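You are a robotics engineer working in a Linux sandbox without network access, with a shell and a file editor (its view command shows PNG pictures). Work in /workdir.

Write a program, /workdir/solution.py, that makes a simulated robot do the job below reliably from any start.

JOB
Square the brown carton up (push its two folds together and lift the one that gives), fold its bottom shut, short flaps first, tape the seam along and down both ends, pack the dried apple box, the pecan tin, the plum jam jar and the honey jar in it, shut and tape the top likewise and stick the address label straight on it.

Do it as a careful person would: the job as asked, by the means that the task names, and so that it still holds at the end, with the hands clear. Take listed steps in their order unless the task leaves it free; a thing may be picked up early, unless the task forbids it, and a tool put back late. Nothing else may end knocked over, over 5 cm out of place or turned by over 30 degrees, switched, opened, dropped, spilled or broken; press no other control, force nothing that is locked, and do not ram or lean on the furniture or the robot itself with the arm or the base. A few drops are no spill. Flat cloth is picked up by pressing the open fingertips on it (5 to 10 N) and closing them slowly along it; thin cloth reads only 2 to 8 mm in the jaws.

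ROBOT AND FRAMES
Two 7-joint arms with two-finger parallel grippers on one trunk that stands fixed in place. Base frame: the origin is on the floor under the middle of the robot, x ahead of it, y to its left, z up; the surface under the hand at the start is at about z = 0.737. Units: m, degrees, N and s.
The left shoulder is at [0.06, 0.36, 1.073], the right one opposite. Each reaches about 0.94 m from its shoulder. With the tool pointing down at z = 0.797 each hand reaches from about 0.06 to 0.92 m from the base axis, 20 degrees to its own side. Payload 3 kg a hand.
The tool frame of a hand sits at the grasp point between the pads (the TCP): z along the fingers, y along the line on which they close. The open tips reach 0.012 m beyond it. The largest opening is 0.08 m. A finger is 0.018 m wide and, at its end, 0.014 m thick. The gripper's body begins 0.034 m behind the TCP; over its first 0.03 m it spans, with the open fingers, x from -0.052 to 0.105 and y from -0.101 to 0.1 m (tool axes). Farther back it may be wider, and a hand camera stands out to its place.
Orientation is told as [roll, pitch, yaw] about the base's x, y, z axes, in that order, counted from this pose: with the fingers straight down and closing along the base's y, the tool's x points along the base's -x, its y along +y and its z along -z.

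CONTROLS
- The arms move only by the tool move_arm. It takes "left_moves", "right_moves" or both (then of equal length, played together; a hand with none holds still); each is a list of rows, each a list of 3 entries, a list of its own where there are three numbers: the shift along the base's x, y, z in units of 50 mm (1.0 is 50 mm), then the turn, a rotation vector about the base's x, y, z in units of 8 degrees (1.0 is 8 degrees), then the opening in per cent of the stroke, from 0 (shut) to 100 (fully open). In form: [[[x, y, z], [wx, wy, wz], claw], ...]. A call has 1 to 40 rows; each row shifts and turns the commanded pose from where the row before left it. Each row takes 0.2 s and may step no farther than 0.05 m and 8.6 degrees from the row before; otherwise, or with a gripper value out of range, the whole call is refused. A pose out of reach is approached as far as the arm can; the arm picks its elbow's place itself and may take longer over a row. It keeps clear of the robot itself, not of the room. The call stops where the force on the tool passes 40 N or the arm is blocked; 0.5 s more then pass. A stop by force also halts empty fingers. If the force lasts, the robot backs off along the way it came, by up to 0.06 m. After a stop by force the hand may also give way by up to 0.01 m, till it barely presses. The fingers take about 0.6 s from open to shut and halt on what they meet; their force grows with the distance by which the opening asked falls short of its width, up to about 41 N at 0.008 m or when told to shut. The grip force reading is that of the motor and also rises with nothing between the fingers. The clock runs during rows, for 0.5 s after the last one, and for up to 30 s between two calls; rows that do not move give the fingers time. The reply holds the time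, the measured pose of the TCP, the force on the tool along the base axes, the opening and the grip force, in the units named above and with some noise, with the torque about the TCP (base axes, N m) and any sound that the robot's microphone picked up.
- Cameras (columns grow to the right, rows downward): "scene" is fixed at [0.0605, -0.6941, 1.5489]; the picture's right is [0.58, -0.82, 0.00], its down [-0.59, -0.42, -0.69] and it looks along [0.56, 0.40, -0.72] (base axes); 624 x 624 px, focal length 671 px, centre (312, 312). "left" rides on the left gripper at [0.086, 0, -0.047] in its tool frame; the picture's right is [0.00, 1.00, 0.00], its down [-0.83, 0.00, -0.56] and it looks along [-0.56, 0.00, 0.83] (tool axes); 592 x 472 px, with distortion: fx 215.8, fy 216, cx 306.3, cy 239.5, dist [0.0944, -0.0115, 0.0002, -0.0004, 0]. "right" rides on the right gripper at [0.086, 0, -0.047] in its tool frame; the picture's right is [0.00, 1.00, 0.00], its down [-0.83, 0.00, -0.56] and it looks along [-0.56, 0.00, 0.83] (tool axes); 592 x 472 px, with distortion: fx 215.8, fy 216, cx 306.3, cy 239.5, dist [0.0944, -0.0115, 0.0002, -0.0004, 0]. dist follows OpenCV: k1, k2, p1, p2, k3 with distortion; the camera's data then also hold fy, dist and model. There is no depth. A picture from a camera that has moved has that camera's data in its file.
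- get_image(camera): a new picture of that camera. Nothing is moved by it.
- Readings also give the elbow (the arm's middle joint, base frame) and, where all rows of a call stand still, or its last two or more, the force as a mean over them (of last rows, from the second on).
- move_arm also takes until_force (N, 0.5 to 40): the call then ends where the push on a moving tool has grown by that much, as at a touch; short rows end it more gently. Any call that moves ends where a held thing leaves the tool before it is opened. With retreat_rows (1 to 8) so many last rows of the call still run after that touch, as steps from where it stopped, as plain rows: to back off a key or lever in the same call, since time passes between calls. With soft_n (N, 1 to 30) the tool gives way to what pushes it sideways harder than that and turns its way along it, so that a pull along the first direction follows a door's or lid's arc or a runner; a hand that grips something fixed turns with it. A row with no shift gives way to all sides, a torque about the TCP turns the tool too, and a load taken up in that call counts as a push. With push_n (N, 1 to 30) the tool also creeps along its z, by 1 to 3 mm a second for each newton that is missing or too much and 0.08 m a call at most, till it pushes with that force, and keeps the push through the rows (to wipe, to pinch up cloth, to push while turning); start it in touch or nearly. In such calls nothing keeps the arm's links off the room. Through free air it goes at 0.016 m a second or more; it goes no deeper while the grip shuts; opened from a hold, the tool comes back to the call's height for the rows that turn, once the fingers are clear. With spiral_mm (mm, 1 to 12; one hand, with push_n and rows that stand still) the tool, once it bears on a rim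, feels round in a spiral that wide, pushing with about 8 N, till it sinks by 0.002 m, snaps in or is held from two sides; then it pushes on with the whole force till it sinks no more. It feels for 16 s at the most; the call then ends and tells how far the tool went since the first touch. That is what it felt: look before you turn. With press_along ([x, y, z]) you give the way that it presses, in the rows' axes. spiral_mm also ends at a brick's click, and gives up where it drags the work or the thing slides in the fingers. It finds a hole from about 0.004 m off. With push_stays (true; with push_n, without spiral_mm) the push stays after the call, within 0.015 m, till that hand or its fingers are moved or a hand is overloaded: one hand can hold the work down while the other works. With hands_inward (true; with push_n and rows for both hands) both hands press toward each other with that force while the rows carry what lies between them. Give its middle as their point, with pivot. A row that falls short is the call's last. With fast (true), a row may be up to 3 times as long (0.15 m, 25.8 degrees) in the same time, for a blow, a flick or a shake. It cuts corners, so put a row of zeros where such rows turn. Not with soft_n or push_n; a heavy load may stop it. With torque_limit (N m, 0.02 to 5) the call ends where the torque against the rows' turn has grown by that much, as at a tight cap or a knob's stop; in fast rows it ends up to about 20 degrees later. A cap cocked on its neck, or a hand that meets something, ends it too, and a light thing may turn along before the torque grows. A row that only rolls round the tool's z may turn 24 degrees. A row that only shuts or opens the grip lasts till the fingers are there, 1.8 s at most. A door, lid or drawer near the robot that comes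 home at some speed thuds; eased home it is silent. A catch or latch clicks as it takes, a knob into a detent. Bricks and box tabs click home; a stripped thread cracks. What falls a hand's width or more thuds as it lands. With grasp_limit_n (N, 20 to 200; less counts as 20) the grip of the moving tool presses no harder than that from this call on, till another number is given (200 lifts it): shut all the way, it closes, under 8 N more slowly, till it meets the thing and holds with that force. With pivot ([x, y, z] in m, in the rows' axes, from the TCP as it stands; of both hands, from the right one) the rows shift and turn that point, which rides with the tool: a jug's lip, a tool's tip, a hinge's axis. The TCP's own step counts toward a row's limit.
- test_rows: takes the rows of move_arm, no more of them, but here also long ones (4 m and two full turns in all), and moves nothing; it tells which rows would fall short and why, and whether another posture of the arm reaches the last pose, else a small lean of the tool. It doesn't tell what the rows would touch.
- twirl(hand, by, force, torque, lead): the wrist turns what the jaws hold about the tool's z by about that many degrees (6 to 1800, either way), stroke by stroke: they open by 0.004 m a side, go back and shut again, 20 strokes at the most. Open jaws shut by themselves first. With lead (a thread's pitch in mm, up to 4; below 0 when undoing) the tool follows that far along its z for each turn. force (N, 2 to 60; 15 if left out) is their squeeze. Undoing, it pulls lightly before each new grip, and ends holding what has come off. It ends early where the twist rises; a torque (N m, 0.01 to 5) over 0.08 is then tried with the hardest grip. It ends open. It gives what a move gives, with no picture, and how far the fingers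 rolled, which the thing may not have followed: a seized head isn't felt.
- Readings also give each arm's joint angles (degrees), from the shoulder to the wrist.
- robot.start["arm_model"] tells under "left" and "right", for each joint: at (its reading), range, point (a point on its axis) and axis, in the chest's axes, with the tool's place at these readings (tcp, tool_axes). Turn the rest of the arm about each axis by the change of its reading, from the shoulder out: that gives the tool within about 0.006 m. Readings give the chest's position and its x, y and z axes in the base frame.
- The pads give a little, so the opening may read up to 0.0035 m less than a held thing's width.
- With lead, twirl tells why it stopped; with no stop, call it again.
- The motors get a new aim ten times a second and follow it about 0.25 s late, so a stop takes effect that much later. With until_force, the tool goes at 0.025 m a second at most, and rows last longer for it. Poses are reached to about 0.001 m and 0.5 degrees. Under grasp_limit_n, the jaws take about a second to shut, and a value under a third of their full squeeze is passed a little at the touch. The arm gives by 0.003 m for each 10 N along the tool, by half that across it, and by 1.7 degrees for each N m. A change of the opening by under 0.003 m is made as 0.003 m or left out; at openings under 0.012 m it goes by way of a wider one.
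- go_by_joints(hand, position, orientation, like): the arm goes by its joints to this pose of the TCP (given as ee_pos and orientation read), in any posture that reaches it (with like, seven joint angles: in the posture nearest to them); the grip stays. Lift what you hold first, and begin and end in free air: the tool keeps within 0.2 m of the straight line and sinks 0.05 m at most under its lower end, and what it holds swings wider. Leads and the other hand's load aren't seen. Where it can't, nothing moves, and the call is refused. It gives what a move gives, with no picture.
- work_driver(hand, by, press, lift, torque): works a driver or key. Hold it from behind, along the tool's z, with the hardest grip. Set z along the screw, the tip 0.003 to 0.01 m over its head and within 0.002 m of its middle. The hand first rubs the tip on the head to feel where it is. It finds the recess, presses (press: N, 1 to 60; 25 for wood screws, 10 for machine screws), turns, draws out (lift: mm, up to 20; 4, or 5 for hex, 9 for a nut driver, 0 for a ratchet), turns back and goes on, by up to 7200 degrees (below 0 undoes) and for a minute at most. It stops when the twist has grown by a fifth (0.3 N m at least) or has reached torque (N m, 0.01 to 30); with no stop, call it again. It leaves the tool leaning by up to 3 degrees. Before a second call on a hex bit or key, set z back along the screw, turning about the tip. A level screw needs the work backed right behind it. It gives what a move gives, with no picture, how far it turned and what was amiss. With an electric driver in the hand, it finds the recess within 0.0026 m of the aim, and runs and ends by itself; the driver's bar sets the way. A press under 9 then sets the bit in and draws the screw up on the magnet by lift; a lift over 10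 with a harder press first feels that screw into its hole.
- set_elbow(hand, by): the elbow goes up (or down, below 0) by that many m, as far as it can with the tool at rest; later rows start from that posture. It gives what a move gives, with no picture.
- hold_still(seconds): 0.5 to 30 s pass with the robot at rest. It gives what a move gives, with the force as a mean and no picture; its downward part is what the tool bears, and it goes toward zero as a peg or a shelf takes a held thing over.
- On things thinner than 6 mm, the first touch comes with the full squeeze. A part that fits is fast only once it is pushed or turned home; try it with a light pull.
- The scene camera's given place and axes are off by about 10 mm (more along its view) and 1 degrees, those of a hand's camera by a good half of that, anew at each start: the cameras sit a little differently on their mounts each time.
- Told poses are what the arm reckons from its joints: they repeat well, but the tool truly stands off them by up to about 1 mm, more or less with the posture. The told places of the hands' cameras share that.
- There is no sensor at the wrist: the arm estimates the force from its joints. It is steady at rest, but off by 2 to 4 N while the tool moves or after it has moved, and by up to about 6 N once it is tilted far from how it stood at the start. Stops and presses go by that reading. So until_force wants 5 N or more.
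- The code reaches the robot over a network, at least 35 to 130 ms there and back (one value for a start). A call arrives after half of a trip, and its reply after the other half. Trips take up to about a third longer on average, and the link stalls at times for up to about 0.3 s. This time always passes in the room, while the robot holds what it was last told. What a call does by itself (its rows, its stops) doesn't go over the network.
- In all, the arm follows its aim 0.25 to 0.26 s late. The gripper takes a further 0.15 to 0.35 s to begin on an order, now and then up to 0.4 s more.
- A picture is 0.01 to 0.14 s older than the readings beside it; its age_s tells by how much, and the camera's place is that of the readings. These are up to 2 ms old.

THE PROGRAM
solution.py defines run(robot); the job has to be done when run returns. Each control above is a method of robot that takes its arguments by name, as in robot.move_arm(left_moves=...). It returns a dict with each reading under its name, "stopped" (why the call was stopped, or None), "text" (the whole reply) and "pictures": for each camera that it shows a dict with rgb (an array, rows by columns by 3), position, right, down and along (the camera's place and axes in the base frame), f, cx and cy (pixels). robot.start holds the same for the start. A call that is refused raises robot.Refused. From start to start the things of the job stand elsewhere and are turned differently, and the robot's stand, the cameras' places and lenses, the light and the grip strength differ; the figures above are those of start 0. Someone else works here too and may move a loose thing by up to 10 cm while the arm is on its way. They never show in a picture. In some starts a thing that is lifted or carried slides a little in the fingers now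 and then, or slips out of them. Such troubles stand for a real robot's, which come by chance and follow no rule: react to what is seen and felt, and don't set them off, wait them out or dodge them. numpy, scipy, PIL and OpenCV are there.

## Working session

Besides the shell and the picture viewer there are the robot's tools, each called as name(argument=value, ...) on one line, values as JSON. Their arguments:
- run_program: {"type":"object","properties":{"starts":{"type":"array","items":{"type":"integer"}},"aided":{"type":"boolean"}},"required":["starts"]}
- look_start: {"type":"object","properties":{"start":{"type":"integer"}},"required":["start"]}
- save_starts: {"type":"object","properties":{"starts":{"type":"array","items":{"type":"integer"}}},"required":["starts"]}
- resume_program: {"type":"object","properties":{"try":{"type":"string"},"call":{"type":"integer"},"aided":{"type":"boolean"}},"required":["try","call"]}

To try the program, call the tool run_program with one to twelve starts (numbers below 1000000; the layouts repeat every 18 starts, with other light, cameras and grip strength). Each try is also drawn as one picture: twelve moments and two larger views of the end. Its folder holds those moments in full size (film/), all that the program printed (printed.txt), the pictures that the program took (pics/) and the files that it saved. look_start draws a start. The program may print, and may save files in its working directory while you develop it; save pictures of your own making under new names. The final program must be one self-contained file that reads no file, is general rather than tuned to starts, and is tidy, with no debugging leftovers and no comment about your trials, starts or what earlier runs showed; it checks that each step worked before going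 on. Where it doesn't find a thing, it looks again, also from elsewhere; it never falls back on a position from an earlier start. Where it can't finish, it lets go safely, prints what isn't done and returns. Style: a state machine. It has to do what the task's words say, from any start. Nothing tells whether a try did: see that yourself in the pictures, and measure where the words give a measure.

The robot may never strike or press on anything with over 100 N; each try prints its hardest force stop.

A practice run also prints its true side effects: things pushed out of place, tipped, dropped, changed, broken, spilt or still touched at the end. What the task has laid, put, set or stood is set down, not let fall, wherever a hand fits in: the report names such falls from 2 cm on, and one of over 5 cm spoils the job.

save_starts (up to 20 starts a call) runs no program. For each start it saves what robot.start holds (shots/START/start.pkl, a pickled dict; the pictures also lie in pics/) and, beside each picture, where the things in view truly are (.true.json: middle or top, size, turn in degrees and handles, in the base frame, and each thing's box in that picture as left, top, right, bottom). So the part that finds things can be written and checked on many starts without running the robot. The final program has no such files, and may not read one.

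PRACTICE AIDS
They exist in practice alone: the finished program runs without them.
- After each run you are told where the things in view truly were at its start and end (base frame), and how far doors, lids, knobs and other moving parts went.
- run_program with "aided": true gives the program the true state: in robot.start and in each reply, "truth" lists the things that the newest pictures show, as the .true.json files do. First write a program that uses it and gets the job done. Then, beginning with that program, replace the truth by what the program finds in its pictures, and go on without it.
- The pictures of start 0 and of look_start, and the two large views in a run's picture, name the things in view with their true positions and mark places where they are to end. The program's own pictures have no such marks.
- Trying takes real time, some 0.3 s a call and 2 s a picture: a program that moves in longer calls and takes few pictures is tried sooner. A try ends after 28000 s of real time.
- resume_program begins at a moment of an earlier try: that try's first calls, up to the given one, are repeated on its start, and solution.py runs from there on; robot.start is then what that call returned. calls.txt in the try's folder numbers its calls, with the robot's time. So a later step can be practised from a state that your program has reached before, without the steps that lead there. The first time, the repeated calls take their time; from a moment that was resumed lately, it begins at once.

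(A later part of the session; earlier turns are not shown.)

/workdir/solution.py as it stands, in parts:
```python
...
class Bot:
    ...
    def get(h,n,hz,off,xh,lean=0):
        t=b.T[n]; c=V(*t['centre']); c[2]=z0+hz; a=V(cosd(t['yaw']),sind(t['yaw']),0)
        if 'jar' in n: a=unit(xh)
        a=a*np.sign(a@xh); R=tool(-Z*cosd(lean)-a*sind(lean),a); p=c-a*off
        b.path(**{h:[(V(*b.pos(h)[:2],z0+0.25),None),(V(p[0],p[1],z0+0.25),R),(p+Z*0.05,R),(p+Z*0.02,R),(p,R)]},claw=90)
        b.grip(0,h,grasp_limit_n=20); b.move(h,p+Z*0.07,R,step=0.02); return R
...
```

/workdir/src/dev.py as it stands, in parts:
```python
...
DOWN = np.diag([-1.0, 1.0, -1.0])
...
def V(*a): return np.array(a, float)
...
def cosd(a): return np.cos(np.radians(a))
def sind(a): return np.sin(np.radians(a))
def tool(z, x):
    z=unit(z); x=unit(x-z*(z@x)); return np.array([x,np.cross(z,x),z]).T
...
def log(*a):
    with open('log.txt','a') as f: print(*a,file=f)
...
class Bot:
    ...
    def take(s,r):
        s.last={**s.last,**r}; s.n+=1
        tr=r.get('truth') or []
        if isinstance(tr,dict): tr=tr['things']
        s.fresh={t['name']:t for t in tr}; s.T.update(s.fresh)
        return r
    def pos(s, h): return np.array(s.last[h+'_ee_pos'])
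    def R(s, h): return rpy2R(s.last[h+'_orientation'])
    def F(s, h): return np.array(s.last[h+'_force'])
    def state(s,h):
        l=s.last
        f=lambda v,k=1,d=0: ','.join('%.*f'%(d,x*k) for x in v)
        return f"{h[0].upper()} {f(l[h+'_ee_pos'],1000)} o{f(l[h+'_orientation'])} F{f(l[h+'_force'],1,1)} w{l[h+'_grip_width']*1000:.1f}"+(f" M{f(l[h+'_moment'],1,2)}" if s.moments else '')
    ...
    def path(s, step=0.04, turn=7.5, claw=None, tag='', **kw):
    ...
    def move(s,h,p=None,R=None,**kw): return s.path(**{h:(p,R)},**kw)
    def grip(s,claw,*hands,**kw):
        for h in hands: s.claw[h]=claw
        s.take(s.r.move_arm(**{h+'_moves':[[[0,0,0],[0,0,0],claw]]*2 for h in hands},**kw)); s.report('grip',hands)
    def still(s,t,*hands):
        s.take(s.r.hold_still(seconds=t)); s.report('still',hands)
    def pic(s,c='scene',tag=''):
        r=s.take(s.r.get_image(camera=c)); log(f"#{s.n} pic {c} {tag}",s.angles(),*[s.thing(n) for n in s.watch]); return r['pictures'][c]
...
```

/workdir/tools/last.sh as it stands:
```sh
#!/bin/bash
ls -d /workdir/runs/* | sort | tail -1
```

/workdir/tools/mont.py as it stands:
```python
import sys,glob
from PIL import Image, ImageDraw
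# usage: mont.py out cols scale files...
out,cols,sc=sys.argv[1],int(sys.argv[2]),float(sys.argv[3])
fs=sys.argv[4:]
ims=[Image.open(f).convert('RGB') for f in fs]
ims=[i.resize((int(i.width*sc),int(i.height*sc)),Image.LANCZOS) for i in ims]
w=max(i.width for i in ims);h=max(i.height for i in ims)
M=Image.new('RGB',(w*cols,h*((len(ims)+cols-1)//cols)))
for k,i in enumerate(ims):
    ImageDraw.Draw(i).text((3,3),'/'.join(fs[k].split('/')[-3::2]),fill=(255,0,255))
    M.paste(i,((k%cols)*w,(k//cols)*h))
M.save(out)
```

```bash
cd /workdir; cut -c1-230 $(tools/last.sh)/log.txt | sed 's/[bflr]bf=[0-9]* //g; s/[lr]w=[0-9]* //g'; ls $(tools/last.sh)/pics/*.png | tail -5
```

```text
#1  L 500,150,1050 o-0,0,-0 F-1.0,-0.3,0.7 w80.1 e1/0 | R 500,-399,1080 o-0,0,90 F0.9,-1.2,-2.5 w80.1 e1/1 
#2 pic left  btf=-52 ftf=-51 ltf=1 carton:[0.584, -0.379, 0.79] y-180 t90 box:[0.572, 0.028, 0.754] y-104 t0 tin:[0.679, 0.162, 0.752] y-87 t0
#3 pic scene  btf=-52 ftf=-51 ltf=1 carton:[0.584, -0.379, 0.79] y-180 t90 box:[0.572, 0.028, 0.754] y-104 t0 tin:[0.679, 0.162, 0.752] y-87 t0
#4  L 679,162,764 o0,0,-87 F-0.6,-0.1,-0.3 w72.0 e1/0 
#5 grip L 679,162,764 o0,0,-87 F-0.7,-0.5,-0.4 w53.8 
#6  L 679,162,833 o-0,0,-87 F0.7,-0.2,-0.4 w53.8 e1/0 
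#7  L 661,-31,834 o0,-0,-87 F-1.2,0.3,-1.0 w53.8 e1/0 
#8  L 659,-30,764 o0,-0,-87 F-1.2,-0.4,-1.4 w53.8 e1/0 
#9 grip L 659,-29,764 o-0,0,-87 F-0.9,-0.4,0.1 w71.7 
#10  L 660,-30,964 o-0,0,-87 F0.6,0.3,-0.7 w71.7 e0/0 
#11  L 500,299,1081 o-0,-0,0 F-0.8,-0.1,-0.5 w71.7 e1/0 
#12 pic scene  btf=-52 ftf=-51 ltf=1 carton:[0.584, -0.379, 0.79] y-180 t90 box:[0.572, 0.028, 0.754] y-104 t0 tin:[0.659, -0.03, 0.752] y-87 t0
carton [ 0.5835 -0.2925  0.    ] -179.8
#13  R 659,-22,765 o-0,-0,93 F0.3,-0.9,0.5 w72.0 e2/0 
#14 grip R 659,-23,764 o-0,-0,93 F0.2,-1.2,0.2 w53.8 
#15  R 658,-25,833 o0,-0,93 F-0.3,0.1,-4.5 w53.8 e1/0 
#16  R 588,-267,874 o-0,0,90 F-1.6,-0.1,-1.4 w53.8 e1/0 
#17  R 603,-265,774 o0,0,90 F-0.1,-1.0,-1.6 w53.8 e1/0 
#18 grip R 603,-266,774 o0,0,90 F0.1,-0.6,-1.5 w67.8 
#19 pic scene  btf=-52 ltf=1 carton:[0.584, -0.379, 0.79] y-180 t90 box:[0.572, 0.028, 0.754] y-104 t0 tin:[0.603, -0.273, 0.758] y-91 t5
#20  R 595,-267,804 o0,0,90 F-0.2,0.7,-3.0 w67.8 e0/0 
#21  R 560,-269,801 o8,0,91 F1.5,1.0,-2.3 w0.0 e0/1 
#22 grip R 560,-269,801 o8,0,91 F1.7,0.9,-2.3 w0.0 
#23  R 560,-268,772 o8,0,91 F0.3,-2.5,-0.1 w0.0 e1/0 
#24  R 592,-268,773 o-0,-0,90 F-1.1,-0.7,-1.1 w0.0 e1/0 
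#25 grip R 592,-268,773 o-0,-0,90 F-1.2,-0.8,-1.0 w40.0 
#26 grip R 592,-268,773 o-0,-0,90 F-1.2,-0.7,-1.1 w80.1 
#27  R 594,-268,773 o-0,-0,90 F-2.4,-0.1,-2.1 w80.1 e0/0 
#28  R 598,-268,773 o-0,-0,90 F-2.3,-0.5,0.1 w79.8 e1/0 
#29 pic scene  btf=-52 ltf=1 carton:[0.587, -0.379, 0.79] y-180 t90 box:[0.572, 0.028, 0.754] y-104 t0 tin:[0.68, -0.274, 0.76] y-90 t0
#30  R 583,-267,782 o-0,-0,90 F1.0,-1.5,-1.3 w72.0 e0/0 
#31  R 583,-267,987 o-0,-0,90 F-0.4,-1.8,-2.3 w72.0 e0/0 
#32 pic scene  btf=-52 ftf=-51 ltf=1 carton:[0.587, -0.379, 0.79] y-180 t90 box:[0.572, 0.028, 0.754] y-104 t0 tin:[0.68, -0.274, 0.76] y-90 t0
carton [ 0.587 -0.292  0.   ] 180.0
#33  R 574,35,765 o0,-0,76 F-2.2,0.4,-0.1 w72.0 e1/0 
#34 grip R 574,35,765 o0,-0,76 F-2.1,0.2,-0.9 w51.0 
#35  R 574,34,834 o0,0,76 F-0.9,1.5,-3.5 w51.0 e1/0 
#36  R 577,-267,875 o12,0,90 F0.8,-0.2,-1.5 w51.0 e1/0 
#37  R 561,-265,775 o12,0,90 F1.9,-0.1,0.5 w51.0 e1/0 
#38 grip R 561,-265,775 o12,0,90 F1.9,0.0,1.1 w67.8 
#39 pic scene  btf=-52 carton:[0.587, -0.379, 0.79] y-180 t90 box:[0.558, -0.273, 0.761] y-89 t6 tin:[0.68, -0.274, 0.76] y-90 t0
#40  R 569,-267,805 o12,0,90 F0.7,-0.3,-2.9 w67.8 e1/0 
#41  R 603,-267,802 o0,-0,90 F-0.9,-0.8,-0.1 w0.0 e1/0 
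#42 grip R 603,-267,802 o0,-0,90 F-0.8,-0.9,0.0 w0.0 
#43  R 604,-268,773 o0,0,90 F0.4,-0.1,0.1 w0.0 e1/0 
#44  R 579,-267,773 o4,-0,90 F1.4,-0.5,0.6 w0.0 e1/0 
#45 grip R 579,-267,773 o4,-0,90 F0.7,0.1,-0.3 w40.0 
#46 grip R 579,-267,773 o4,-0,90 F0.9,0.0,-0.2 w80.1 
#47  R 576,-268,773 o4,-0,90 F1.7,0.1,-1.0 w80.1 e0/0 
#48  R 573,-268,773 o4,-0,90 F3.5,-0.8,-2.2 w80.1 e0/0 
#49 pic scene  btf=-52 carton:[0.587, -0.379, 0.79] y-180 t90 box:[0.492, -0.272, 0.762] y-90 t0 tin:[0.679, -0.274, 0.76] y-90 t0
#50  R 587,-266,782 o0,-0,90 F-0.9,-0.6,-0.4 w72.0 e1/0 
#51  R 586,-266,987 o0,-0,90 F0.8,-0.7,-1.1 w72.0 e1/0 
#52 pic scene  btf=-52 ftf=-51 ltf=1 carton:[0.587, -0.379, 0.79] y-180 t90 jar:[0.492, 0.071, 0.766] y81 t0 jar:[0.661, 0.063, 0.766] y106 t0
carton [ 0.5865 -0.292   0.    ] 180.0
#53  R 492,71,785 o0,-8,45 F-2.1,-2.1,1.0 w72.0 e0/0 
#54 grip R 493,70,785 o0,-8,45 F-3.5,-0.6,0.3 w49.8 
#55  R 492,71,855 o0,-8,45 F-0.2,-2.1,-2.9 w49.8 e0/0 
#56  R 512,4,987 o0,-8,54 F0.6,-1.2,-1.0 w30.0 e306/36 heard: thud stopped in row 6 (right hand): the held thing left the tool; the commanded pose is now the measured one
#57  R 588,-258,803 o-0,-7,90 F-0.7,3.7,10.2 w0.0 e4/1 
#58  R 589,-259,798 o-1,-5,90 F-4.4,1.0,28.4 w0.0 e10/3 
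#59 grip R 590,-259,798 o-1,-5,90 F-0.8,0.1,26.7 w67.8 
#60  R 582,-257,975 o0,-9,90 F1.5,-2.0,-1.5 w67.8 e14/4 
#61 pic scene  btf=-56 ltf=1 carton:[0.644, -0.534, 0.79] y-176 t90 jar:[0.529, 0.145, 0.763] y155 t90 jar:[0.661, 0.063, 0.766] y106 t0
carton [ 0.6385 -0.4475  0.    ] -176.0
#62  R 661,64,786 o0,-8,-45 F-0.2,-0.2,-0.1 w72.0 e1/0 
#63 grip R 661,64,785 o0,-8,-45 F-0.2,0.2,-0.5 w50.1 
#64  R 661,63,855 o0,-8,-45 F2.2,1.3,-4.1 w50.1 e0/0 
#65  R 642,-482,849 o-0,-8,-86 F0.5,2.8,-1.7 w50.1 e1/0 
#66  R 640,-481,799 o0,-8,-86 F-0.6,-0.6,-2.2 w50.1 e1/0 
#67  R 641,-482,789 o-0,-8,-86 F0.2,-1.4,-1.3 w50.1 e0/0 
#68 grip R 641,-481,789 o-0,-8,-86 F0.1,-1.5,0.6 w68.0 
#69  R 640,-482,988 o-0,-8,-86 F-0.7,-1.0,-3.2 w68.0 e1/0 
#70  R 788,-438,989 o0,0,0 F0.7,-1.6,-0.8 w80.1 e2/0 
#71 pic scene  btf=-56 ftf=-51 ltf=1 carton:[0.644, -0.534, 0.79] y-176 t90 jar:[0.529, 0.145, 0.763] y155 t90 jar:[0.641, -0.482, 0.769] y65 t0
carton [ 0.638 -0.447  0.   ] -176.0
#72  R 785,-436,920 o0,-30,4 F0.8,-0.7,1.0 w80.1 e1/0  btf=-56 ftf=-51 ltf=1 carton:[0.644, -0.534, 0.79] y-176 t90
#73 (5, 0.085, 30) R 764,-438,922 o0,-30,4 F3.6,2.0,-0.6 w80.1 e1/0  btf=-56 ftf=-51 ltf=4 carton:[0.644, -0.534, 0.79] y-176 t90
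#74 (15, 0.085, 30) R 748,-439,920 o0,-30,4 F2.9,-1.8,3.6 w80.1 e1/0  btf=-56 ftf=-51 ltf=12 carton:[0.639, -0.535, 0.79] y-176 t90
#75 (29, 0.085, 30) R 730,-440,914 o0,-30,4 F2.3,0.3,5.1 w80.1 e2/0  btf=-56 ftf=-51 ltf=25 carton:[0.639, -0.535, 0.79] y-176 t90
#76 (45, 0.07, 20) R 716,-442,896 o-0,-20,4 F4.1,-0.6,1.2 w79.8 e3/0  btf=-55 ftf=-51 ltf=22 carton:[0.613, -0.536, 0.79] y-176 t90
#77 (65, 0.06, 10) R 717,-442,887 o0,-11,4 F3.3,-0.4,21.4 w80.1 e13/1  btf=-55 ftf=-51 ltf=15 carton:[0.604, -0.537, 0.79] y-176 t90
#78 (90, 0.05, 0) R 720,-443,888 o0,-8,4 F1.3,-1.3,3.9 w80.1 e41/8 stopped in row 3 (right hand): the force on the tool passed its limit at 53 N (the readings are from after the stop); the commanded pose is now the measured one bb
#79 (110, 0.04, 0) R 722,-444,888 o-0,-5,4 F1.2,-1.4,4.8 w80.1 e54/5 stopped in row 4 (right hand): the force on the tool passed its limit at 53 N (the readings are from after the stop); the commanded pose is now the measured one 
#80 (125, 0.04, 0) R 726,-444,882 o-0,-4,4 F-0.2,-2.1,-0.6 w80.1 e58/4 stopped in row 4 (right hand): the force on the tool passed its limit at 58 N (the readings are from after the stop); the commanded pose is now the measured on
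#81 still R 726,-444,886 o-0,-4,4 F-0.2,-1.6,0.1 w80.1  btf=-55 ftf=-51 ltf=10 carton:[0.602, -0.537, 0.79] y-176 t90
#82 pic scene  btf=-55 ftf=-51 ltf=10 carton:[0.602, -0.537, 0.79] y-176 t90
#83  R 723,-441,978 o0,0,4 F-1.0,0.2,-0.7 w80.1 e1/0  btf=-55 ftf=-51 ltf=10 carton:[0.591, -0.538, 0.79] y-176 t90
#84 pic scene  btf=-55 ftf=-51 ltf=10 carton:[0.591, -0.538, 0.79] y-176 t90
carton [ 0.586 -0.451  0.   ] -176.0
#85  R 438,-461,920 o0,30,4 F0.4,-0.3,-0.1 w80.1 e0/0  btf=-55 ftf=-51 ltf=10 carton:[0.591, -0.538, 0.79] y-176 t90
#86 (5, 0.085, 30) R 461,-460,922 o0,30,4 F-3.1,-1.3,-2.1 w80.1 e0/0  btf=-55 ftf=-51 ltf=10 rtf=6 carton:[0.591, -0.538, 0.79] y-176 t90
#87 (15, 0.085, 30) R 476,-459,920 o-0,30,4 F-4.1,-2.0,3.1 w80.1 e1/0  btf=-55 ftf=-51 ltf=10 rtf=12 carton:[0.596, -0.537, 0.79] y-176 t90
#88 (29, 0.085, 30) R 495,-457,913 o0,30,4 F-1.6,-3.0,4.8 w80.1 e1/0  btf=-55 ftf=-51 ltf=10 rtf=27 carton:[0.596, -0.537, 0.79] y-176 t90
#89 (45, 0.07, 20) R 508,-457,898 o0,20,4 F-3.0,-2.0,1.5 w80.1 e2/1  btf=-55 ftf=-51 ltf=10 rtf=22 carton:[0.622, -0.535, 0.79] y-176 t90
#90 (65, 0.06, 10) R 511,-456,874 o-0,10,4 F-1.1,-2.7,-0.6 w80.1 e1/0  btf=-55 ftf=-51 rtf=19 carton:[0.639, -0.534, 0.79] y-176 t90
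#91 (90, 0.05, 0) R 514,-456,848 o0,-0,4 F-2.5,0.5,2.4 w80.1 e0/0  btf=-55 ftf=-51 rtf=10 carton:[0.652, -0.534, 0.79] y-176 t90
#92 (110, 0.04, 0) R 514,-456,848 o0,-1,4 F-6.2,2.7,29.9 w79.8 e14/1  btf=-55 ftf=-51 rtf=10 carton:[0.652, -0.534, 0.79] y-176 t90
#93 (125, 0.04, 0) R 514,-457,848 o0,-2,4 F-8.4,-0.9,14.5 w80.1 e24/2 stopped in row 2 (right hand): the force on the tool passed its limit at 57 N (the readings are from after the stop); the commanded pose is now the measured one
#94 still R 514,-457,848 o0,-2,4 F-3.3,-1.5,4.2 w79.8  btf=-55 ftf=-51 rtf=10 carton:[0.653, -0.534, 0.79] y-176 t90
#95 pic scene  btf=-55 ftf=-51 rtf=10 carton:[0.653, -0.534, 0.79] y-176 t90
#96  R 501,-456,978 o-0,-0,4 F-0.8,-1.3,-3.0 w80.1 e1/0  btf=-55 ftf=-51 ltf=10 rtf=7 carton:[0.644, -0.534, 0.79] y-176 t90
#97 pic scene  btf=-55 ftf=-51 ltf=10 rtf=7 carton:[0.644, -0.534, 0.79] y-176 t90
carton [ 0.638 -0.447  0.   ] -176.0
/workdir/runs/031_start0/pics/364_scene.png
/workdir/runs/031_start0/pics/375_scene.png
/workdir/runs/031_start0/pics/377_scene.png
/workdir/runs/031_start0/pics/388_scene.png
/workdir/runs/031_start0/pics/390_scene.png
```

```bash
cd /workdir; sed -n 274,290p runs/031_start0/calls.txt | cut -c1-200; ls runs/031_start0/film
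```

```text
274 618.5 s move_arm
275 619.8 s move_arm
276 619.9 s get_image
277 621.0 s move_arm
278 622.5 s move_arm
279 623.4 s move_arm
280 624.6 s move_arm
281 626.1 s move_arm
282 627.5 s move_arm
283 628.8 s move_arm
284 629.5 s move_arm
285 630.3 s move_arm
286 630.3 s get_image
287 631.6 s move_arm
288 633.4 s move_arm
289 633.4 s get_image
290 637.1 s move_arm
00_554s.png
01_554s.png
02_576s.png
03_591s.png
04_605s.png
05_620s.png
06_633s.png
07_652s.png
08_692s.png
09_694s.png
10_714s.png
11_714s.png
```

```bash
cd /workdir; cat > exp/e19.py <<'E'
def run(robot):
    b=Bot(robot); z0=0.737; b.claw['right']=0; b.watch=['honey jar']
    b.pic('right')
    def off():
        t=b.fresh.get('honey jar'); log('   off',t and (b.R('right').T@(V(*t['centre'])-b.pos('right'))*1000).round(1),t and t['tilt'],b.last['right_gripper_force'],b.last['t'])
    off(); p=b.pos('right')
    for i in range(3): b.still(1,'right'); off()
    for d in (Z*0.04,Z*0.13,Z*0.13-Y*0.07,Z*0.02,Z*0.13,Z*0.13-Y*0.07):
        b.move('right',p+d); off()
    b.pic('right')
E
cat src/dev.py exp/e19.py > solution.py
```

```text
(no output)
```

resume_program(try="031_start0", call=292, aided=true)

```text
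start 0: the program ran to its end; ended at 655 s after 11 calls; force stops 0; side effects: pp honey is still touched; picture: runs/032_start0/film.png
truly, at the start (base frame, m): brown carton middle [0.626, -0.223, 0.739], turned -100.0 degrees; dried apple box middle [0.572, 0.027, 0.754], turned -103.0 degrees; brown carton inside top [0.582, -0.215, 0.826], turned -100.0 degrees; pecan tin middle [0.679, 0.162, 0.752], turned -87.0 degrees; plum jam jar middle [0.661, 0.063, 0.766], turned 106.0 degrees; honey jar middle [0.492, 0.071, 0.766], turned 81.0 degrees; address label middle [0.788, 0.063, 0.812], turned -72.0 degrees; brown carton back wall middle [0.596, -0.39, 0.749], turned to 178.0 degrees (shut 90.0, open 0.0); brown carton back bottom flap middle [0.503, -0.374, 0.749], turned to 0.0 degrees (shut 90.0, open 0.0); brown carton right wall middle [0.59, -0.425, 0.742], turned to 2.0 degrees (shut 90.0, open 0.0); brown carton right bottom flap middle [0.501, -0.409, 0.742], turned to -0.0 degrees (shut 90.0, open 0.0); brown carton back top flap middle [0.688, -0.407, 0.749], turned to 0.0 degrees (shut 90.0, open 0.0); brown carton front bottom flap middle [0.533, -0.207, 0.739], turned to 0.0 degrees (shut 90.0, open 0.0); brown carton left wall middle [0.632, -0.189, 0.746], turned to 2.0 degrees (shut 90.0, open 0.0); brown carton right top flap middle [0.678, -0.441, 0.742], turned to -0.0 degrees (shut 90.0, open 0.0); brown carton left bottom flap middle [0.543, -0.173, 0.746], turned to 0.0 degrees (shut 90.0, open 0.0)
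truly, at the end (base frame, m): brown carton middle [0.585, -0.38, 0.79], turned 180.0 degrees; dried apple box middle [0.572, 0.029, 0.754], turned -106.0 degrees; brown carton inside top [0.585, -0.293, 0.745], turned 180.0 degrees; pecan tin middle [0.679, 0.162, 0.752], turned -87.0 degrees; plum jam jar middle [0.661, 0.063, 0.766], turned 106.0 degrees; honey jar middle [0.491, 0.001, 0.965], turned 81.0 degrees; address label middle [0.788, 0.063, 0.812], turned -72.0 degrees; brown carton back top flap middle [0.586, -0.172, 0.867], turned to -52.0 degrees (shut 90.0, open 0.0); brown carton back wall middle [0.586, -0.206, 0.79], turned to 90.1 degrees (shut 90.0, open 0.0); brown carton right top flap middle [0.463, -0.293, 0.88], turned to 0.0 degrees (shut 90.0, open 0.0); brown carton right wall middle [0.463, -0.293, 0.79], turned to 89.9 degrees (shut 90.0, open 0.0); brown carton back bottom flap middle [0.585, -0.249, 0.739], turned to 90.2 degrees (shut 90.0, open 0.0); brown carton left top flap middle [0.706, -0.293, 0.88], turned to 1.1 degrees (shut 90.0, open 0.0); brown carton right bottom flap middle [0.507, -0.293, 0.743], turned to 90.0 degrees (shut 90.0, open 0.0); label feeder middle [0.812, 0.071, 0.775], turned -72.0 degrees; brown carton left wall middle [0.707, -0.293, 0.79], turned to 89.9 degrees (shut 90.0, open 0.0)
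truly, parts that move: brown carton back wall turns from 90 (shut) to 0 (open) degrees: 178 at the start, 90.1 to 178 on the way, 90.1 at the end; brown carton back bottom flap turns from 90 (shut) to 0 (open) degrees: 0 at the start, 0 to 90.2 on the way, 90.2 at the end; brown carton right wall turns from 90 (shut) to 0 (open) degrees: 2 at the start, 2 to 89.9 on the way, 89.9 at the end; brown carton right bottom flap turns from 90 (shut) to 0 (open) degrees: -0 at the start, -0 to 90 on the way, 90 at the end; brown carton back top flap turns from 90 (shut) to 0 (open) degrees: 0 at the start, -52.1 to 0 on the way, -52 at the end; brown carton front bottom flap turns from 90 (shut) to 0 (open) degrees: 0 at the start, 0 to 90.2 on the way, 90.2 at the end; brown carton left wall turns from 90 (shut) to 0 (open) degrees: 2 at the start, 2 to 89.9 on the way, 89.9 at the end; brown carton right top flap turns from 90 (shut) to 0 (open) degrees: -0 at the start, -0 to -0 on the way, 0 at the end
```

```bash
cd /workdir; cut -c1-230 $(tools/last.sh)/log.txt | sed 's/[bflr]bf=[0-9]* //g; s/[lr]w=[0-9]* //g'; python tools/mont.py view/m.png 2 1 $(tools/last.sh)/pics/*right.png
```

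```text
#1 pic right  btf=-52 ltf=1 jar:[0.492, 0.07, 0.835] y81 t0
   off [ 3.  -0.9 18.8] 0 19.7 643.2
#2 still R 492,71,854 o0,-8,44 F1.3,-2.9,-2.6 w49.8 
   off [ 2.3 -0.2 18.9] 0 19.6 644.8
#3 still R 492,71,854 o0,-8,44 F1.2,-2.9,-2.7 w49.8 
   off [ 2.3 -0.2 18.9] 0 19.6 646.4
#4 still R 492,71,854 o0,-8,44 F1.2,-2.9,-2.6 w49.8 
   off [ 2.3 -0.2 18.9] 0 19.6 647.9
#5  R 492,71,894 o0,-8,45 F-0.6,-1.0,-5.0 w49.8 e0/0 
   off [ 2.6 -0.2 19.1] 0 19.4 648.9
#6  R 492,70,983 o0,-8,45 F1.9,-0.8,-4.8 w49.8 e1/0 
   off [ 2.7 -0.8 19.1] 0 20.0 650.0
#7  R 492,1,985 o0,-8,45 F-0.4,-0.5,-3.0 w49.8 e1/0 
   off [ 2.8 -0.4 18.6] 0 20.0 651.0
#8  R 492,71,873 o0,-8,45 F-0.1,-2.0,-2.7 w49.8 e1/0 
   off [ 2.5 -0.4 18.7] 0 19.5 652.5
#9  R 492,70,984 o0,-8,45 F0.0,0.7,-3.2 w49.8 e1/0 
   off [ 3.5 -0.4 19.1] 0 19.5 653.7
#10  R 491,1,984 o0,-8,45 F0.3,-0.1,-1.9 w49.8 e1/0 
   off [ 3.  -0.1 18.3] 0 20.2 654.6
#11 pic right  btf=-52 ltf=1 jar:[0.491, 0.001, 0.965] y81 t0
```

View /workdir/view/m.png

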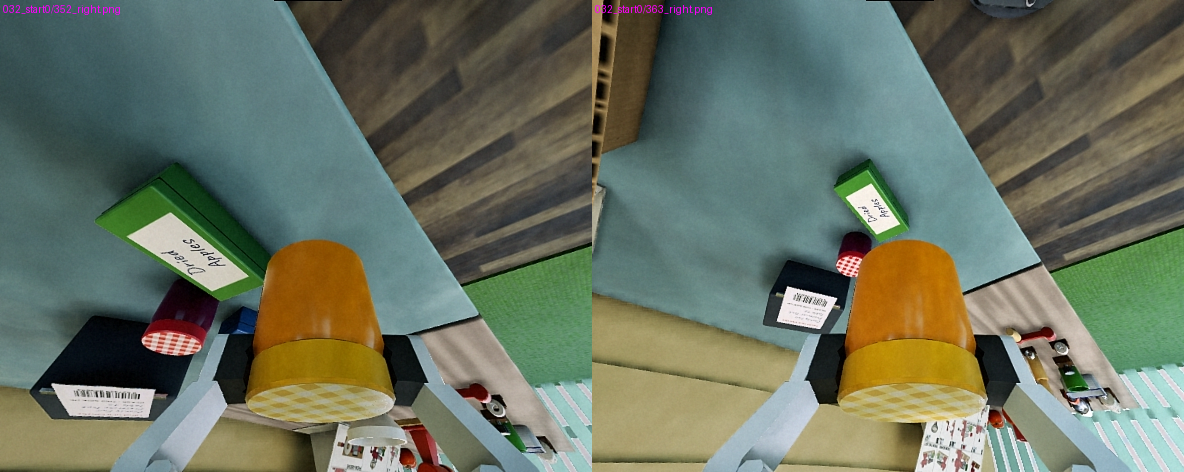

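```bash
cd /workdir; ls runs/032_start0/film runs/032_start0/pics; paste <(sed -n 236,295p runs/031_start0/calls.txt) <(sed -n 236,295p runs/032_start0/calls.txt) | awk 'NR%3==1' | cut -c1-150; cat runs/032_start0/printed.txt | head; head -3 runs/032_start0/calls.txt
```

```text
runs/032_start0/film:
00_554s.png
01_554s.png
02_585s.png
03_585s.png
04_585s.png
05_618s.png
06_618s.png
07_651s.png
08_651s.png
09_651s.png
10_655s.png
11_655s.png

runs/032_start0/pics:
352_right.json
352_right.png
363_right.json
363_right.png
236 553.9 s move_arm	236 553.9 s move_arm
239 557.7 s get_image	239 557.7 s get_image
242 565.2 s move_arm	242 565.2 s move_arm
245 569.6 s move_arm	245 569.8 s move_arm
248 575.7 s move_arm	248 576.2 s move_arm
251 582.4 s move_arm	251 584.9 s move_arm
254 589.5 s move_arm	254 592.0 s move_arm
257 592.0 s move_arm	257 594.7 s move_arm
260 595.6 s move_arm	260 598.3 s move_arm
263 600.1 s move_arm	263 602.9 s move_arm
266 601.6 s get_image	266 604.5 s get_image
269 604.8 s get_image	269 607.5 s get_image
272 612.4 s move_arm	272 614.7 s move_arm
275 619.8 s move_arm	275 622.2 s move_arm
278 622.5 s move_arm	278 624.8 s move_arm
281 626.1 s move_arm	281 628.5 s move_arm
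284 629.5 s move_arm	284 632.3 s move_arm
287 631.6 s move_arm	287 634.4 s move_arm
290 637.1 s move_arm	290 639.9 s move_arm
293 642.6 s move_arm	293 643.3 s get_image
1 3.4 s move_arm
2 5.2 s move_arm
3 8.0 s move_arm
```

View /workdir/runs/032_start0/film.png

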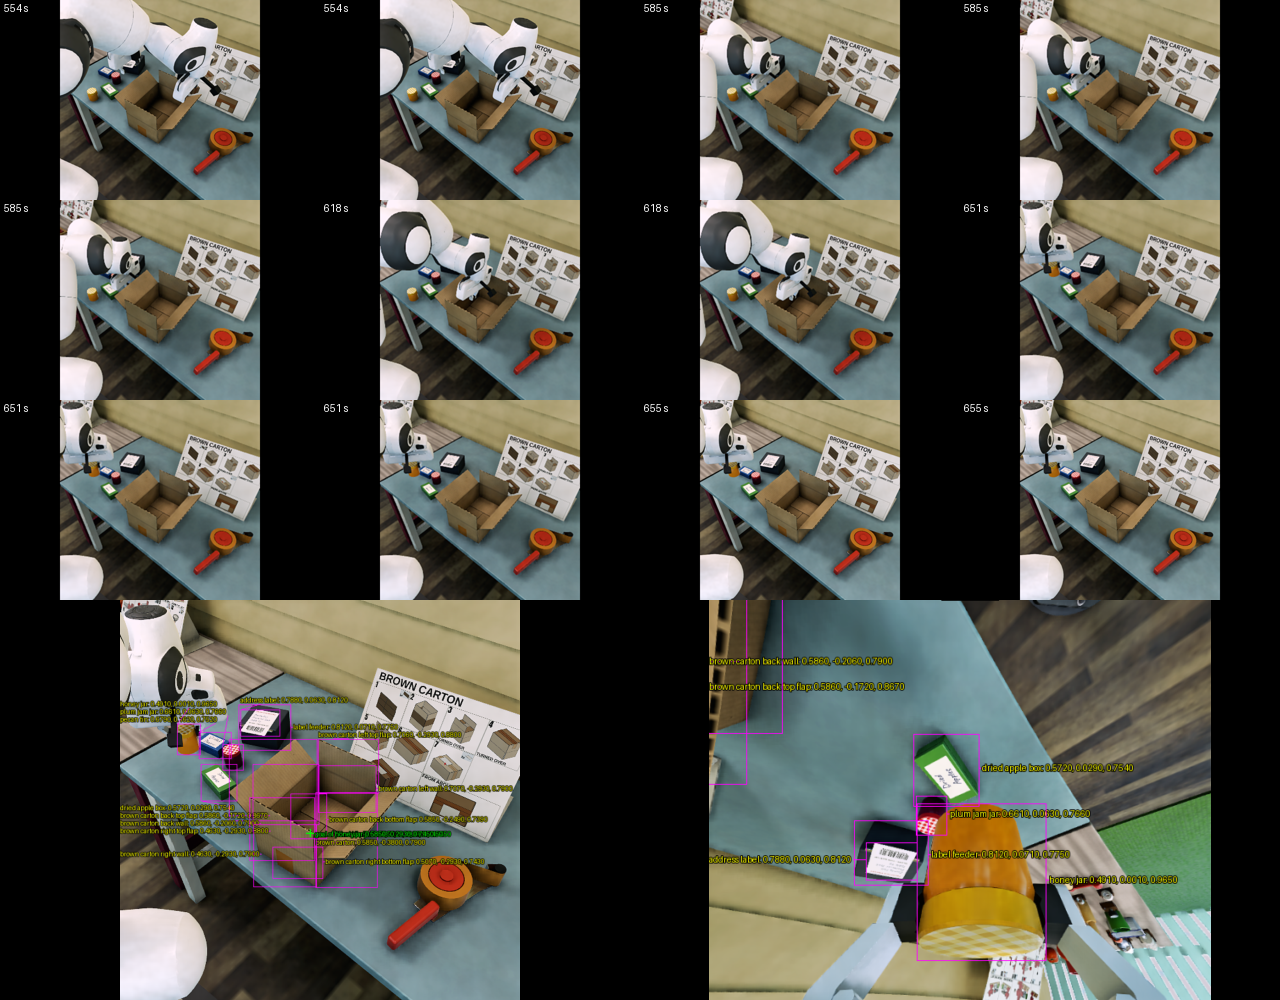

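```bash
cd /workdir; cat > exp/e20.py <<'E'
def run(robot):
    b=Bot(robot); b.claw['left']=0; b.watch=['pecan tin']
    log(robot.start['text'][-700:]); log(b.state('left'),robot.start['left_gripper_force'])
    b.pic('left'); b.verbose=True
    b.move('left',b.pos('left')+Z*0.07,step=0.02); b.pic('left')
E
cat src/dev.py exp/e20.py > solution.py
```

```text
(no output)
```

resume_program(try="031_start0", call=242, aided=true)

```text
start 0: the program ran to its end; ended at 567 s after 3 calls; force stops 0; side effects: pp pecans was dropped, not set down; pecan tin was let fall 7 cm into its place; picture: runs/033_start0/film.png
truly, at the start (base frame, m): brown carton middle [0.626, -0.223, 0.739], turned -100.0 degrees; dried apple box middle [0.572, 0.027, 0.754], turned -103.0 degrees; brown carton inside top [0.582, -0.215, 0.826], turned -100.0 degrees; pecan tin middle [0.679, 0.162, 0.752], turned -87.0 degrees; plum jam jar middle [0.661, 0.063, 0.766], turned 106.0 degrees; honey jar middle [0.492, 0.071, 0.766], turned 81.0 degrees; address label middle [0.788, 0.063, 0.812], turned -72.0 degrees; brown carton back wall middle [0.596, -0.39, 0.749], turned to 178.0 degrees (shut 90.0, open 0.0); brown carton back bottom flap middle [0.503, -0.374, 0.749], turned to 0.0 degrees (shut 90.0, open 0.0); brown carton right wall middle [0.59, -0.425, 0.742], turned to 2.0 degrees (shut 90.0, open 0.0); brown carton right bottom flap middle [0.501, -0.409, 0.742], turned to -0.0 degrees (shut 90.0, open 0.0); brown carton back top flap middle [0.688, -0.407, 0.749], turned to 0.0 degrees (shut 90.0, open 0.0); brown carton front bottom flap middle [0.533, -0.207, 0.739], turned to 0.0 degrees (shut 90.0, open 0.0); brown carton left wall middle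 [0.632, -0.189, 0.746], turned to 2.0 degrees (shut 90.0, open 0.0); brown carton right top flap middle [0.678, -0.441, 0.742], turned to -0.0 degrees (shut 90.0, open 0.0); brown carton left bottom flap middle [0.543, -0.173, 0.746], turned to 0.0 degrees (shut 90.0, open 0.0)
truly, at the end (base frame, m): brown carton middle [0.584, -0.379, 0.79], turned -180.0 degrees; dried apple box middle [0.572, 0.028, 0.754], turned -104.0 degrees; brown carton inside top [0.583, -0.292, 0.745], turned -180.0 degrees; pecan tin middle [0.684, 0.162, 0.752], turned -80.0 degrees; plum jam jar middle [0.661, 0.063, 0.766], turned 106.0 degrees; honey jar middle [0.492, 0.071, 0.766], turned 81.0 degrees; address label middle [0.788, 0.063, 0.812], turned -72.0 degrees; label feeder middle [0.812, 0.071, 0.775], turned -72.0 degrees; brown carton front top flap middle [0.584, -0.413, 0.867], turned to -51.7 degrees (shut 90.0, open 0.0); brown carton right top flap middle [0.462, -0.293, 0.88], turned to 0.0 degrees (shut 90.0, open 0.0); brown carton left top flap middle [0.704, -0.292, 0.88], turned to 1.1 degrees (shut 90.0, open 0.0); brown carton right wall middle [0.462, -0.293, 0.79], turned to 89.9 degrees (shut 90.0, open 0.0); brown carton back top flap middle [0.583, -0.171, 0.867], turned to -52.1 degrees (shut 90.0, open 0.0); brown carton right bottom flap middle [0.505, -0.293, 0.743], turned to 90.0 degrees (shut 90.0, open 0.0); brown carton front bottom flap middle [0.584, -0.336, 0.739], turned to 90.2 degrees (shut 90.0, open 0.0); brown carton back wall middle [0.583, -0.205, 0.79], turned to 90.1 degrees (shut 90.0, open 0.0)
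truly, parts that move: brown carton back wall turns from 90 (shut) to 0 (open) degrees: 178 at the start, 90.1 to 178 on the way, 90.1 at the end; brown carton back bottom flap turns from 90 (shut) to 0 (open) degrees: 0 at the start, 0 to 90.2 on the way, 90.2 at the end; brown carton right wall turns from 90 (shut) to 0 (open) degrees: 2 at the start, 2 to 89.9 on the way, 89.9 at the end; brown carton right bottom flap turns from 90 (shut) to 0 (open) degrees: -0 at the start, -0 to 90 on the way, 90 at the end; brown carton back top flap turns from 90 (shut) to 0 (open) degrees: 0 at the start, -52.1 to 0 on the way, -52.1 at the end; brown carton front bottom flap turns from 90 (shut) to 0 (open) degrees: 0 at the start, 0 to 90.2 on the way, 90.2 at the end; brown carton left wall turns from 90 (shut) to 0 (open) degrees: 2 at the start, 2 to 89.9 on the way, 89.9 at the end; brown carton right top flap turns from 90 (shut) to 0 (open) degrees: -0 at the start, -0 to -0 on the way, 0 at the end
```

```bash
cd /workdir; cut -c1-330 $(tools/last.sh)/log.txt | sed 's/[bflr]bf=[0-9]* //g; s/[lr]w=[0-9]* //g'; python tools/mont.py view/m.png 2 1 $(tools/last.sh)/pics/*left.png
```

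```text
0.05, -0.15, 0.17]
left_grip_width: 0.0538
left_gripper_force: 20.6
left_joint angles: [27.7, 44.6, -10.3, 102.0, 12.2, 34.3, -76.7]
left_elbow: [0.315, 0.2429, 1.2411]
right_ee_pos: [0.5, -0.3993, 1.08]
right_orientation: [-0.1, 0.1, 89.5]
right_force: [1.3, 0.6, -0.5]
right_mean force: [1.28, 0.67, -0.58]
right_moment: [-0.17, 0.14, -0.11]
right_grip_width: 0.0801
right_gripper_force: 0.0
right_joint angles: [15.5, -19.8, -19.2, 137.3, -7.4, 61.6, -88.7]
right_elbow: [0.0349, -0.395, 1.397]
left joints allow a turn about the tool's z of: [170.0, -220.0]
chest position: [0.0002, -0.0, 1.073]
chest axes: [[1.0, 0.0, 0.0], [0.0, 1.0, 0.0], [0.0, 0.0, 1.0]]
stops so far: 1, the hardest at 46 N
L 679,162,764 o0,0,-87 F-0.7,-0.5,-0.4 w53.8 20.6
#1 pic left  btf=-52 ftf=-51 ltf=1 tin:[0.679, 0.162, 0.752] y-87 t0
#2  L 679,162,834 o0,0,-87 F0.5,0.0,1.1 w48.7 e0/0 stopped in row 4 (left hand): the held thing left the tool; the commanded pose is now the measured one btf=-52 ftf=-51 ltf=1 tin:[0.684, 0.162, 0.752] y-80 t0
#3 pic left  btf=-52 ftf=-51 ltf=1 tin:[0.684, 0.162, 0.752] y-80 t0
```

```bash
cd /workdir; cat > exp/e21.py <<'E'
def run(robot):
    b=Bot(robot); b.watch=[]; h='left'
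    b.report=lambda *a,**k: None
    b.path(left=(V(0.5,0.1,1.05),DOWN),right=(V(0.4,-0.5,1.1),DOWN)); b.pic('left')
    z0=b.T['honey jar']['foot_top_z'][0]
    for rep in range(2):
      for force in (200,20):
        for n,hz in (('pecan tin',0.017),('honey jar',0.035),('dried apple box',0.017),('plum jam jar',0.035)):
            t=b.T[n]; c=V(*t['centre']); c[2]=z0+hz; a=V(cosd(t['yaw']),sind(t['yaw']),0)
            if t['tilt']>5: continue
            if 'jar' in n: a=-X
            a=a*np.sign(a@(-X+Y)); R=tool(-Z,a); p=c
            b.path(**{h:[(V(*b.pos(h)[:2],z0+0.12),None),(V(p[0],p[1],z0+0.12),R)]},claw=90); b.take(robot.get_image(camera=h))
            b.move(h,p,R,step=0.015)
            if b.last['stopped'] or b.F(h)[2]>8: log(n,'blocked'); continue
            b.grip(0,h,grasp_limit_n=force)
            def off():
                t=b.T[n]; o=(b.R(h).T@(V(*t['centre'])-b.pos(h))*1000); return '%.0f,%.0f/%d%s'%(o[0],o[2],t['tilt'],'!' if b.last['stopped'] else '')
            out=[off()]
            for d in (Z*0.02,Z*0.07,Z*0.2,Z*0.2-Y*0.15,Z*0.2,Z*0.03):
                b.move(h,p+d); out.append(off())
                if b.last['stopped']: break
            else: b.move(h,p,step=0.01,until_force=8)
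            log(n,force,b.last[h+'_gripper_force'],b.last[h+'_grip_width'],*out)
            b.grip(90,h,grasp_limit_n=200)
    b.move(h,b.pos(h)+Z*0.1)
E
cat src/dev.py exp/e21.py > solution.py
```

```text
(no output)
```

run_program(starts=[0,12], aided=true)

```text
start 0: the program ran to its end; ended at 236 s after 150 calls; force stops 2, the hardest at 41 N; side effects: none; picture: runs/034_start0/film.png
truly, at the start (base frame, m): brown carton middle [0.626, -0.223, 0.739], turned -100.0 degrees; dried apple box middle [0.572, 0.027, 0.754], turned -103.0 degrees; brown carton inside top [0.582, -0.215, 0.826], turned -100.0 degrees; pecan tin middle [0.679, 0.162, 0.752], turned -87.0 degrees; plum jam jar middle [0.661, 0.063, 0.766], turned 106.0 degrees; honey jar middle [0.492, 0.071, 0.766], turned 81.0 degrees; address label middle [0.788, 0.063, 0.812], turned -72.0 degrees; brown carton back wall middle [0.596, -0.39, 0.749], turned to 178.0 degrees (shut 90.0, open 0.0); brown carton back bottom flap middle [0.503, -0.374, 0.749], turned to 0.0 degrees (shut 90.0, open 0.0); brown carton right wall middle [0.59, -0.425, 0.742], turned to 2.0 degrees (shut 90.0, open 0.0); brown carton right bottom flap middle [0.501, -0.409, 0.742], turned to -0.0 degrees (shut 90.0, open 0.0); brown carton back top flap middle [0.688, -0.407, 0.749], turned to 0.0 degrees (shut 90.0, open 0.0); brown carton front bottom flap middle [0.533, -0.207, 0.739], turned to 0.0 degrees (shut 90.0, open 0.0); brown carton left wall middle [0.632, -0.189, 0.746], turned to 2.0 degrees (shut 90.0, open 0.0); brown carton right top flap middle [0.678, -0.441, 0.742], turned to -0.0 degrees (shut 90.0, open 0.0); brown carton left bottom flap middle [0.543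, -0.173, 0.746], turned to 0.0 degrees (shut 90.0, open 0.0)
truly, at the end (base frame, m): brown carton middle [0.626, -0.223, 0.739], turned -100.0 degrees; dried apple box middle [0.572, 0.027, 0.754], turned -103.0 degrees; brown carton inside top [0.582, -0.215, 0.826], turned -100.0 degrees; pecan tin middle [0.677, 0.163, 0.752], turned -88.0 degrees; plum jam jar middle [0.659, 0.065, 0.766], turned 106.0 degrees; honey jar middle [0.493, 0.072, 0.766], turned 80.0 degrees; address label middle [0.788, 0.063, 0.812], turned -72.0 degrees; label feeder middle [0.812, 0.071, 0.775], turned -72.0 degrees; brown carton left wall middle [0.632, -0.189, 0.746], turned to 2.0 degrees (shut 90.0, open 0.0); brown carton left bottom flap middle [0.543, -0.173, 0.746], turned to 0.0 degrees (shut 90.0, open 0.0); brown carton left top flap middle [0.72, -0.205, 0.746], turned to 0.0 degrees (shut 90.0, open 0.0); brown carton front bottom flap middle [0.533, -0.207, 0.739], turned to 0.0 degrees (shut 90.0, open 0.0); brown carton front top flap middle [0.718, -0.24, 0.739], turned to 0.0 degrees (shut 90.0, open 0.0); brown carton right bottom flap middle [0.501, -0.409, 0.742], turned to -0.0 degrees (shut 90.0, open 0.0); brown carton back bottom flap middle [0.503, -0.374, 0.749], turned to 0.0 degrees (shut 90.0, open 0.0); red tape gun middle [0.584, -0.607, 0.766], turned -16.0 degrees
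truly, parts that move: brown carton back wall turns from 90 (shut) to 0 (open) degrees: 178 at the start, 178 to 178 on the way, 178 at the end; brown carton back bottom flap turns from 90 (shut) to 0 (open) degrees: 0 at the start, 0 to 0 on the way, 0 at the end; brown carton right wall turns from 90 (shut) to 0 (open) degrees: 2 at the start, 2 to 2 on the way, 2 at the end; brown carton right bottom flap turns from 90 (shut) to 0 (open) degrees: -0 at the start, -0 to -0 on the way, -0 at the end; brown carton back top flap turns from 90 (shut) to 0 (open) degrees: 0 at the start, 0 to 0 on the way, 0 at the end; brown carton front bottom flap turns from 90 (shut) to 0 (open) degrees: 0 at the start, 0 to 0 on the way, 0 at the end; brown carton left wall turns from 90 (shut) to 0 (open) degrees: 2 at the start, 2 to 2 on the way, 2 at the end; brown carton right top flap turns from 90 (shut) to 0 (open) degrees: -0 at the start, -0 to -0 on the way, -0 at the end

start 12: the program ran to its end; ended at 312 s after 195 calls; force stops 0; side effects: pp apples broken; picture: runs/034_start12/film.png
truly, at the start (base frame, m): brown carton middle [0.66, -0.108, 0.738], turned -106.0 degrees; dried apple box middle [0.57, 0.244, 0.753], turned -69.0 degrees; brown carton inside top [0.617, -0.095, 0.825], turned -106.0 degrees; pecan tin middle [0.696, 0.29, 0.751], turned 52.0 degrees; plum jam jar middle [0.684, 0.108, 0.765], turned -157.0 degrees; honey jar middle [0.526, 0.099, 0.765], turned -76.0 degrees; address label middle [0.852, 0.122, 0.811], turned -62.0 degrees; brown carton back bottom flap middle [0.523, -0.245, 0.748], turned to 0.0 degrees (shut 90.0, open 0.0); brown carton back wall middle [0.613, -0.271, 0.748], turned to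 178.0 degrees (shut 90.0, open 0.0); brown carton right bottom flap middle [0.517, -0.28, 0.741], turned to -0.0 degrees (shut 90.0, open 0.0); brown carton right wall middle [0.603, -0.305, 0.741], turned to 2.0 degrees (shut 90.0, open 0.0); brown carton back top flap middle [0.703, -0.297, 0.748], turned to 0.0 degrees (shut 90.0, open 0.0); brown carton right top flap middle [0.69, -0.329, 0.741], turned to -0.0 degrees (shut 90.0, open 0.0); brown carton front bottom flap middle [0.569, -0.082, 0.738], turned to 0.0 degrees (shut 90.0, open 0.0); brown carton left bottom flap middle [0.583, -0.049, 0.745], turned to 0.0 degrees (shut 90.0, open 0.0); brown carton left wall middle [0.669, -0.074, 0.745], turned to 2.0 degrees (shut 90.0, open 0.0)
truly, at the end (base frame, m): brown carton middle [0.66, -0.108, 0.738], turned -106.0 degrees; dried apple box middle [0.591, 0.337, 0.753], turned -69.0 degrees; brown carton inside top [0.617, -0.095, 0.825], turned -106.0 degrees; pecan tin middle [0.694, 0.289, 0.751], turned 53.0 degrees; plum jam jar middle [0.684, 0.111, 0.765], turned -156.0 degrees; honey jar middle [0.525, 0.1, 0.765], turned -76.0 degrees; address label middle [0.852, 0.122, 0.811], turned -62.0 degrees; label feeder middle [0.875, 0.134, 0.774], turned -62.0 degrees; brown carton left wall middle [0.669, -0.074, 0.745], turned to 2.0 degrees (shut 90.0, open 0.0); brown carton left bottom flap middle [0.583, -0.049, 0.745], turned to 0.0 degrees (shut 90.0, open 0.0); brown carton left top flap middle [0.756, -0.099, 0.745], turned to 0.0 degrees (shut 90.0, open 0.0); brown carton front bottom flap middle [0.569, -0.082, 0.738], turned to 0.0 degrees (shut 90.0, open 0.0); brown carton front top flap middle [0.75, -0.133, 0.738], turned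 to 0.0 degrees (shut 90.0, open 0.0); brown carton back wall middle [0.613, -0.271, 0.748], turned to 178.0 degrees (shut 90.0, open 0.0); brown carton back bottom flap middle [0.523, -0.245, 0.748], turned to 0.0 degrees (shut 90.0, open 0.0); brown carton back top flap middle [0.703, -0.297, 0.748], turned to 0.0 degrees (shut 90.0, open 0.0)
truly, parts that move: brown carton back bottom flap turns from 90 (shut) to 0 (open) degrees: 0 at the start, 0 to 0 on the way, 0 at the end; brown carton back wall turns from 90 (shut) to 0 (open) degrees: 178 at the start, 178 to 178 on the way, 178 at the end; brown carton right bottom flap turns from 90 (shut) to 0 (open) degrees: -0 at the start, -0 to -0 on the way, -0 at the end; brown carton right wall turns from 90 (shut) to 0 (open) degrees: 2 at the start, 2 to 2 on the way, 2 at the end; brown carton back top flap turns from 90 (shut) to 0 (open) degrees: 0 at the start, 0 to 0 on the way, 0 at the end; brown carton right top flap turns from 90 (shut) to 0 (open) degrees: -0 at the start, -0 to -0 on the way, -0 at the end; brown carton front bottom flap turns from 90 (shut) to 0 (open) degrees: 0 at the start, 0 to 0 on the way, 0 at the end; brown carton left bottom flap turns from 90 (shut) to 0 (open) degrees: 0 at the start, 0 to 0 on the way, 0 at the end
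```

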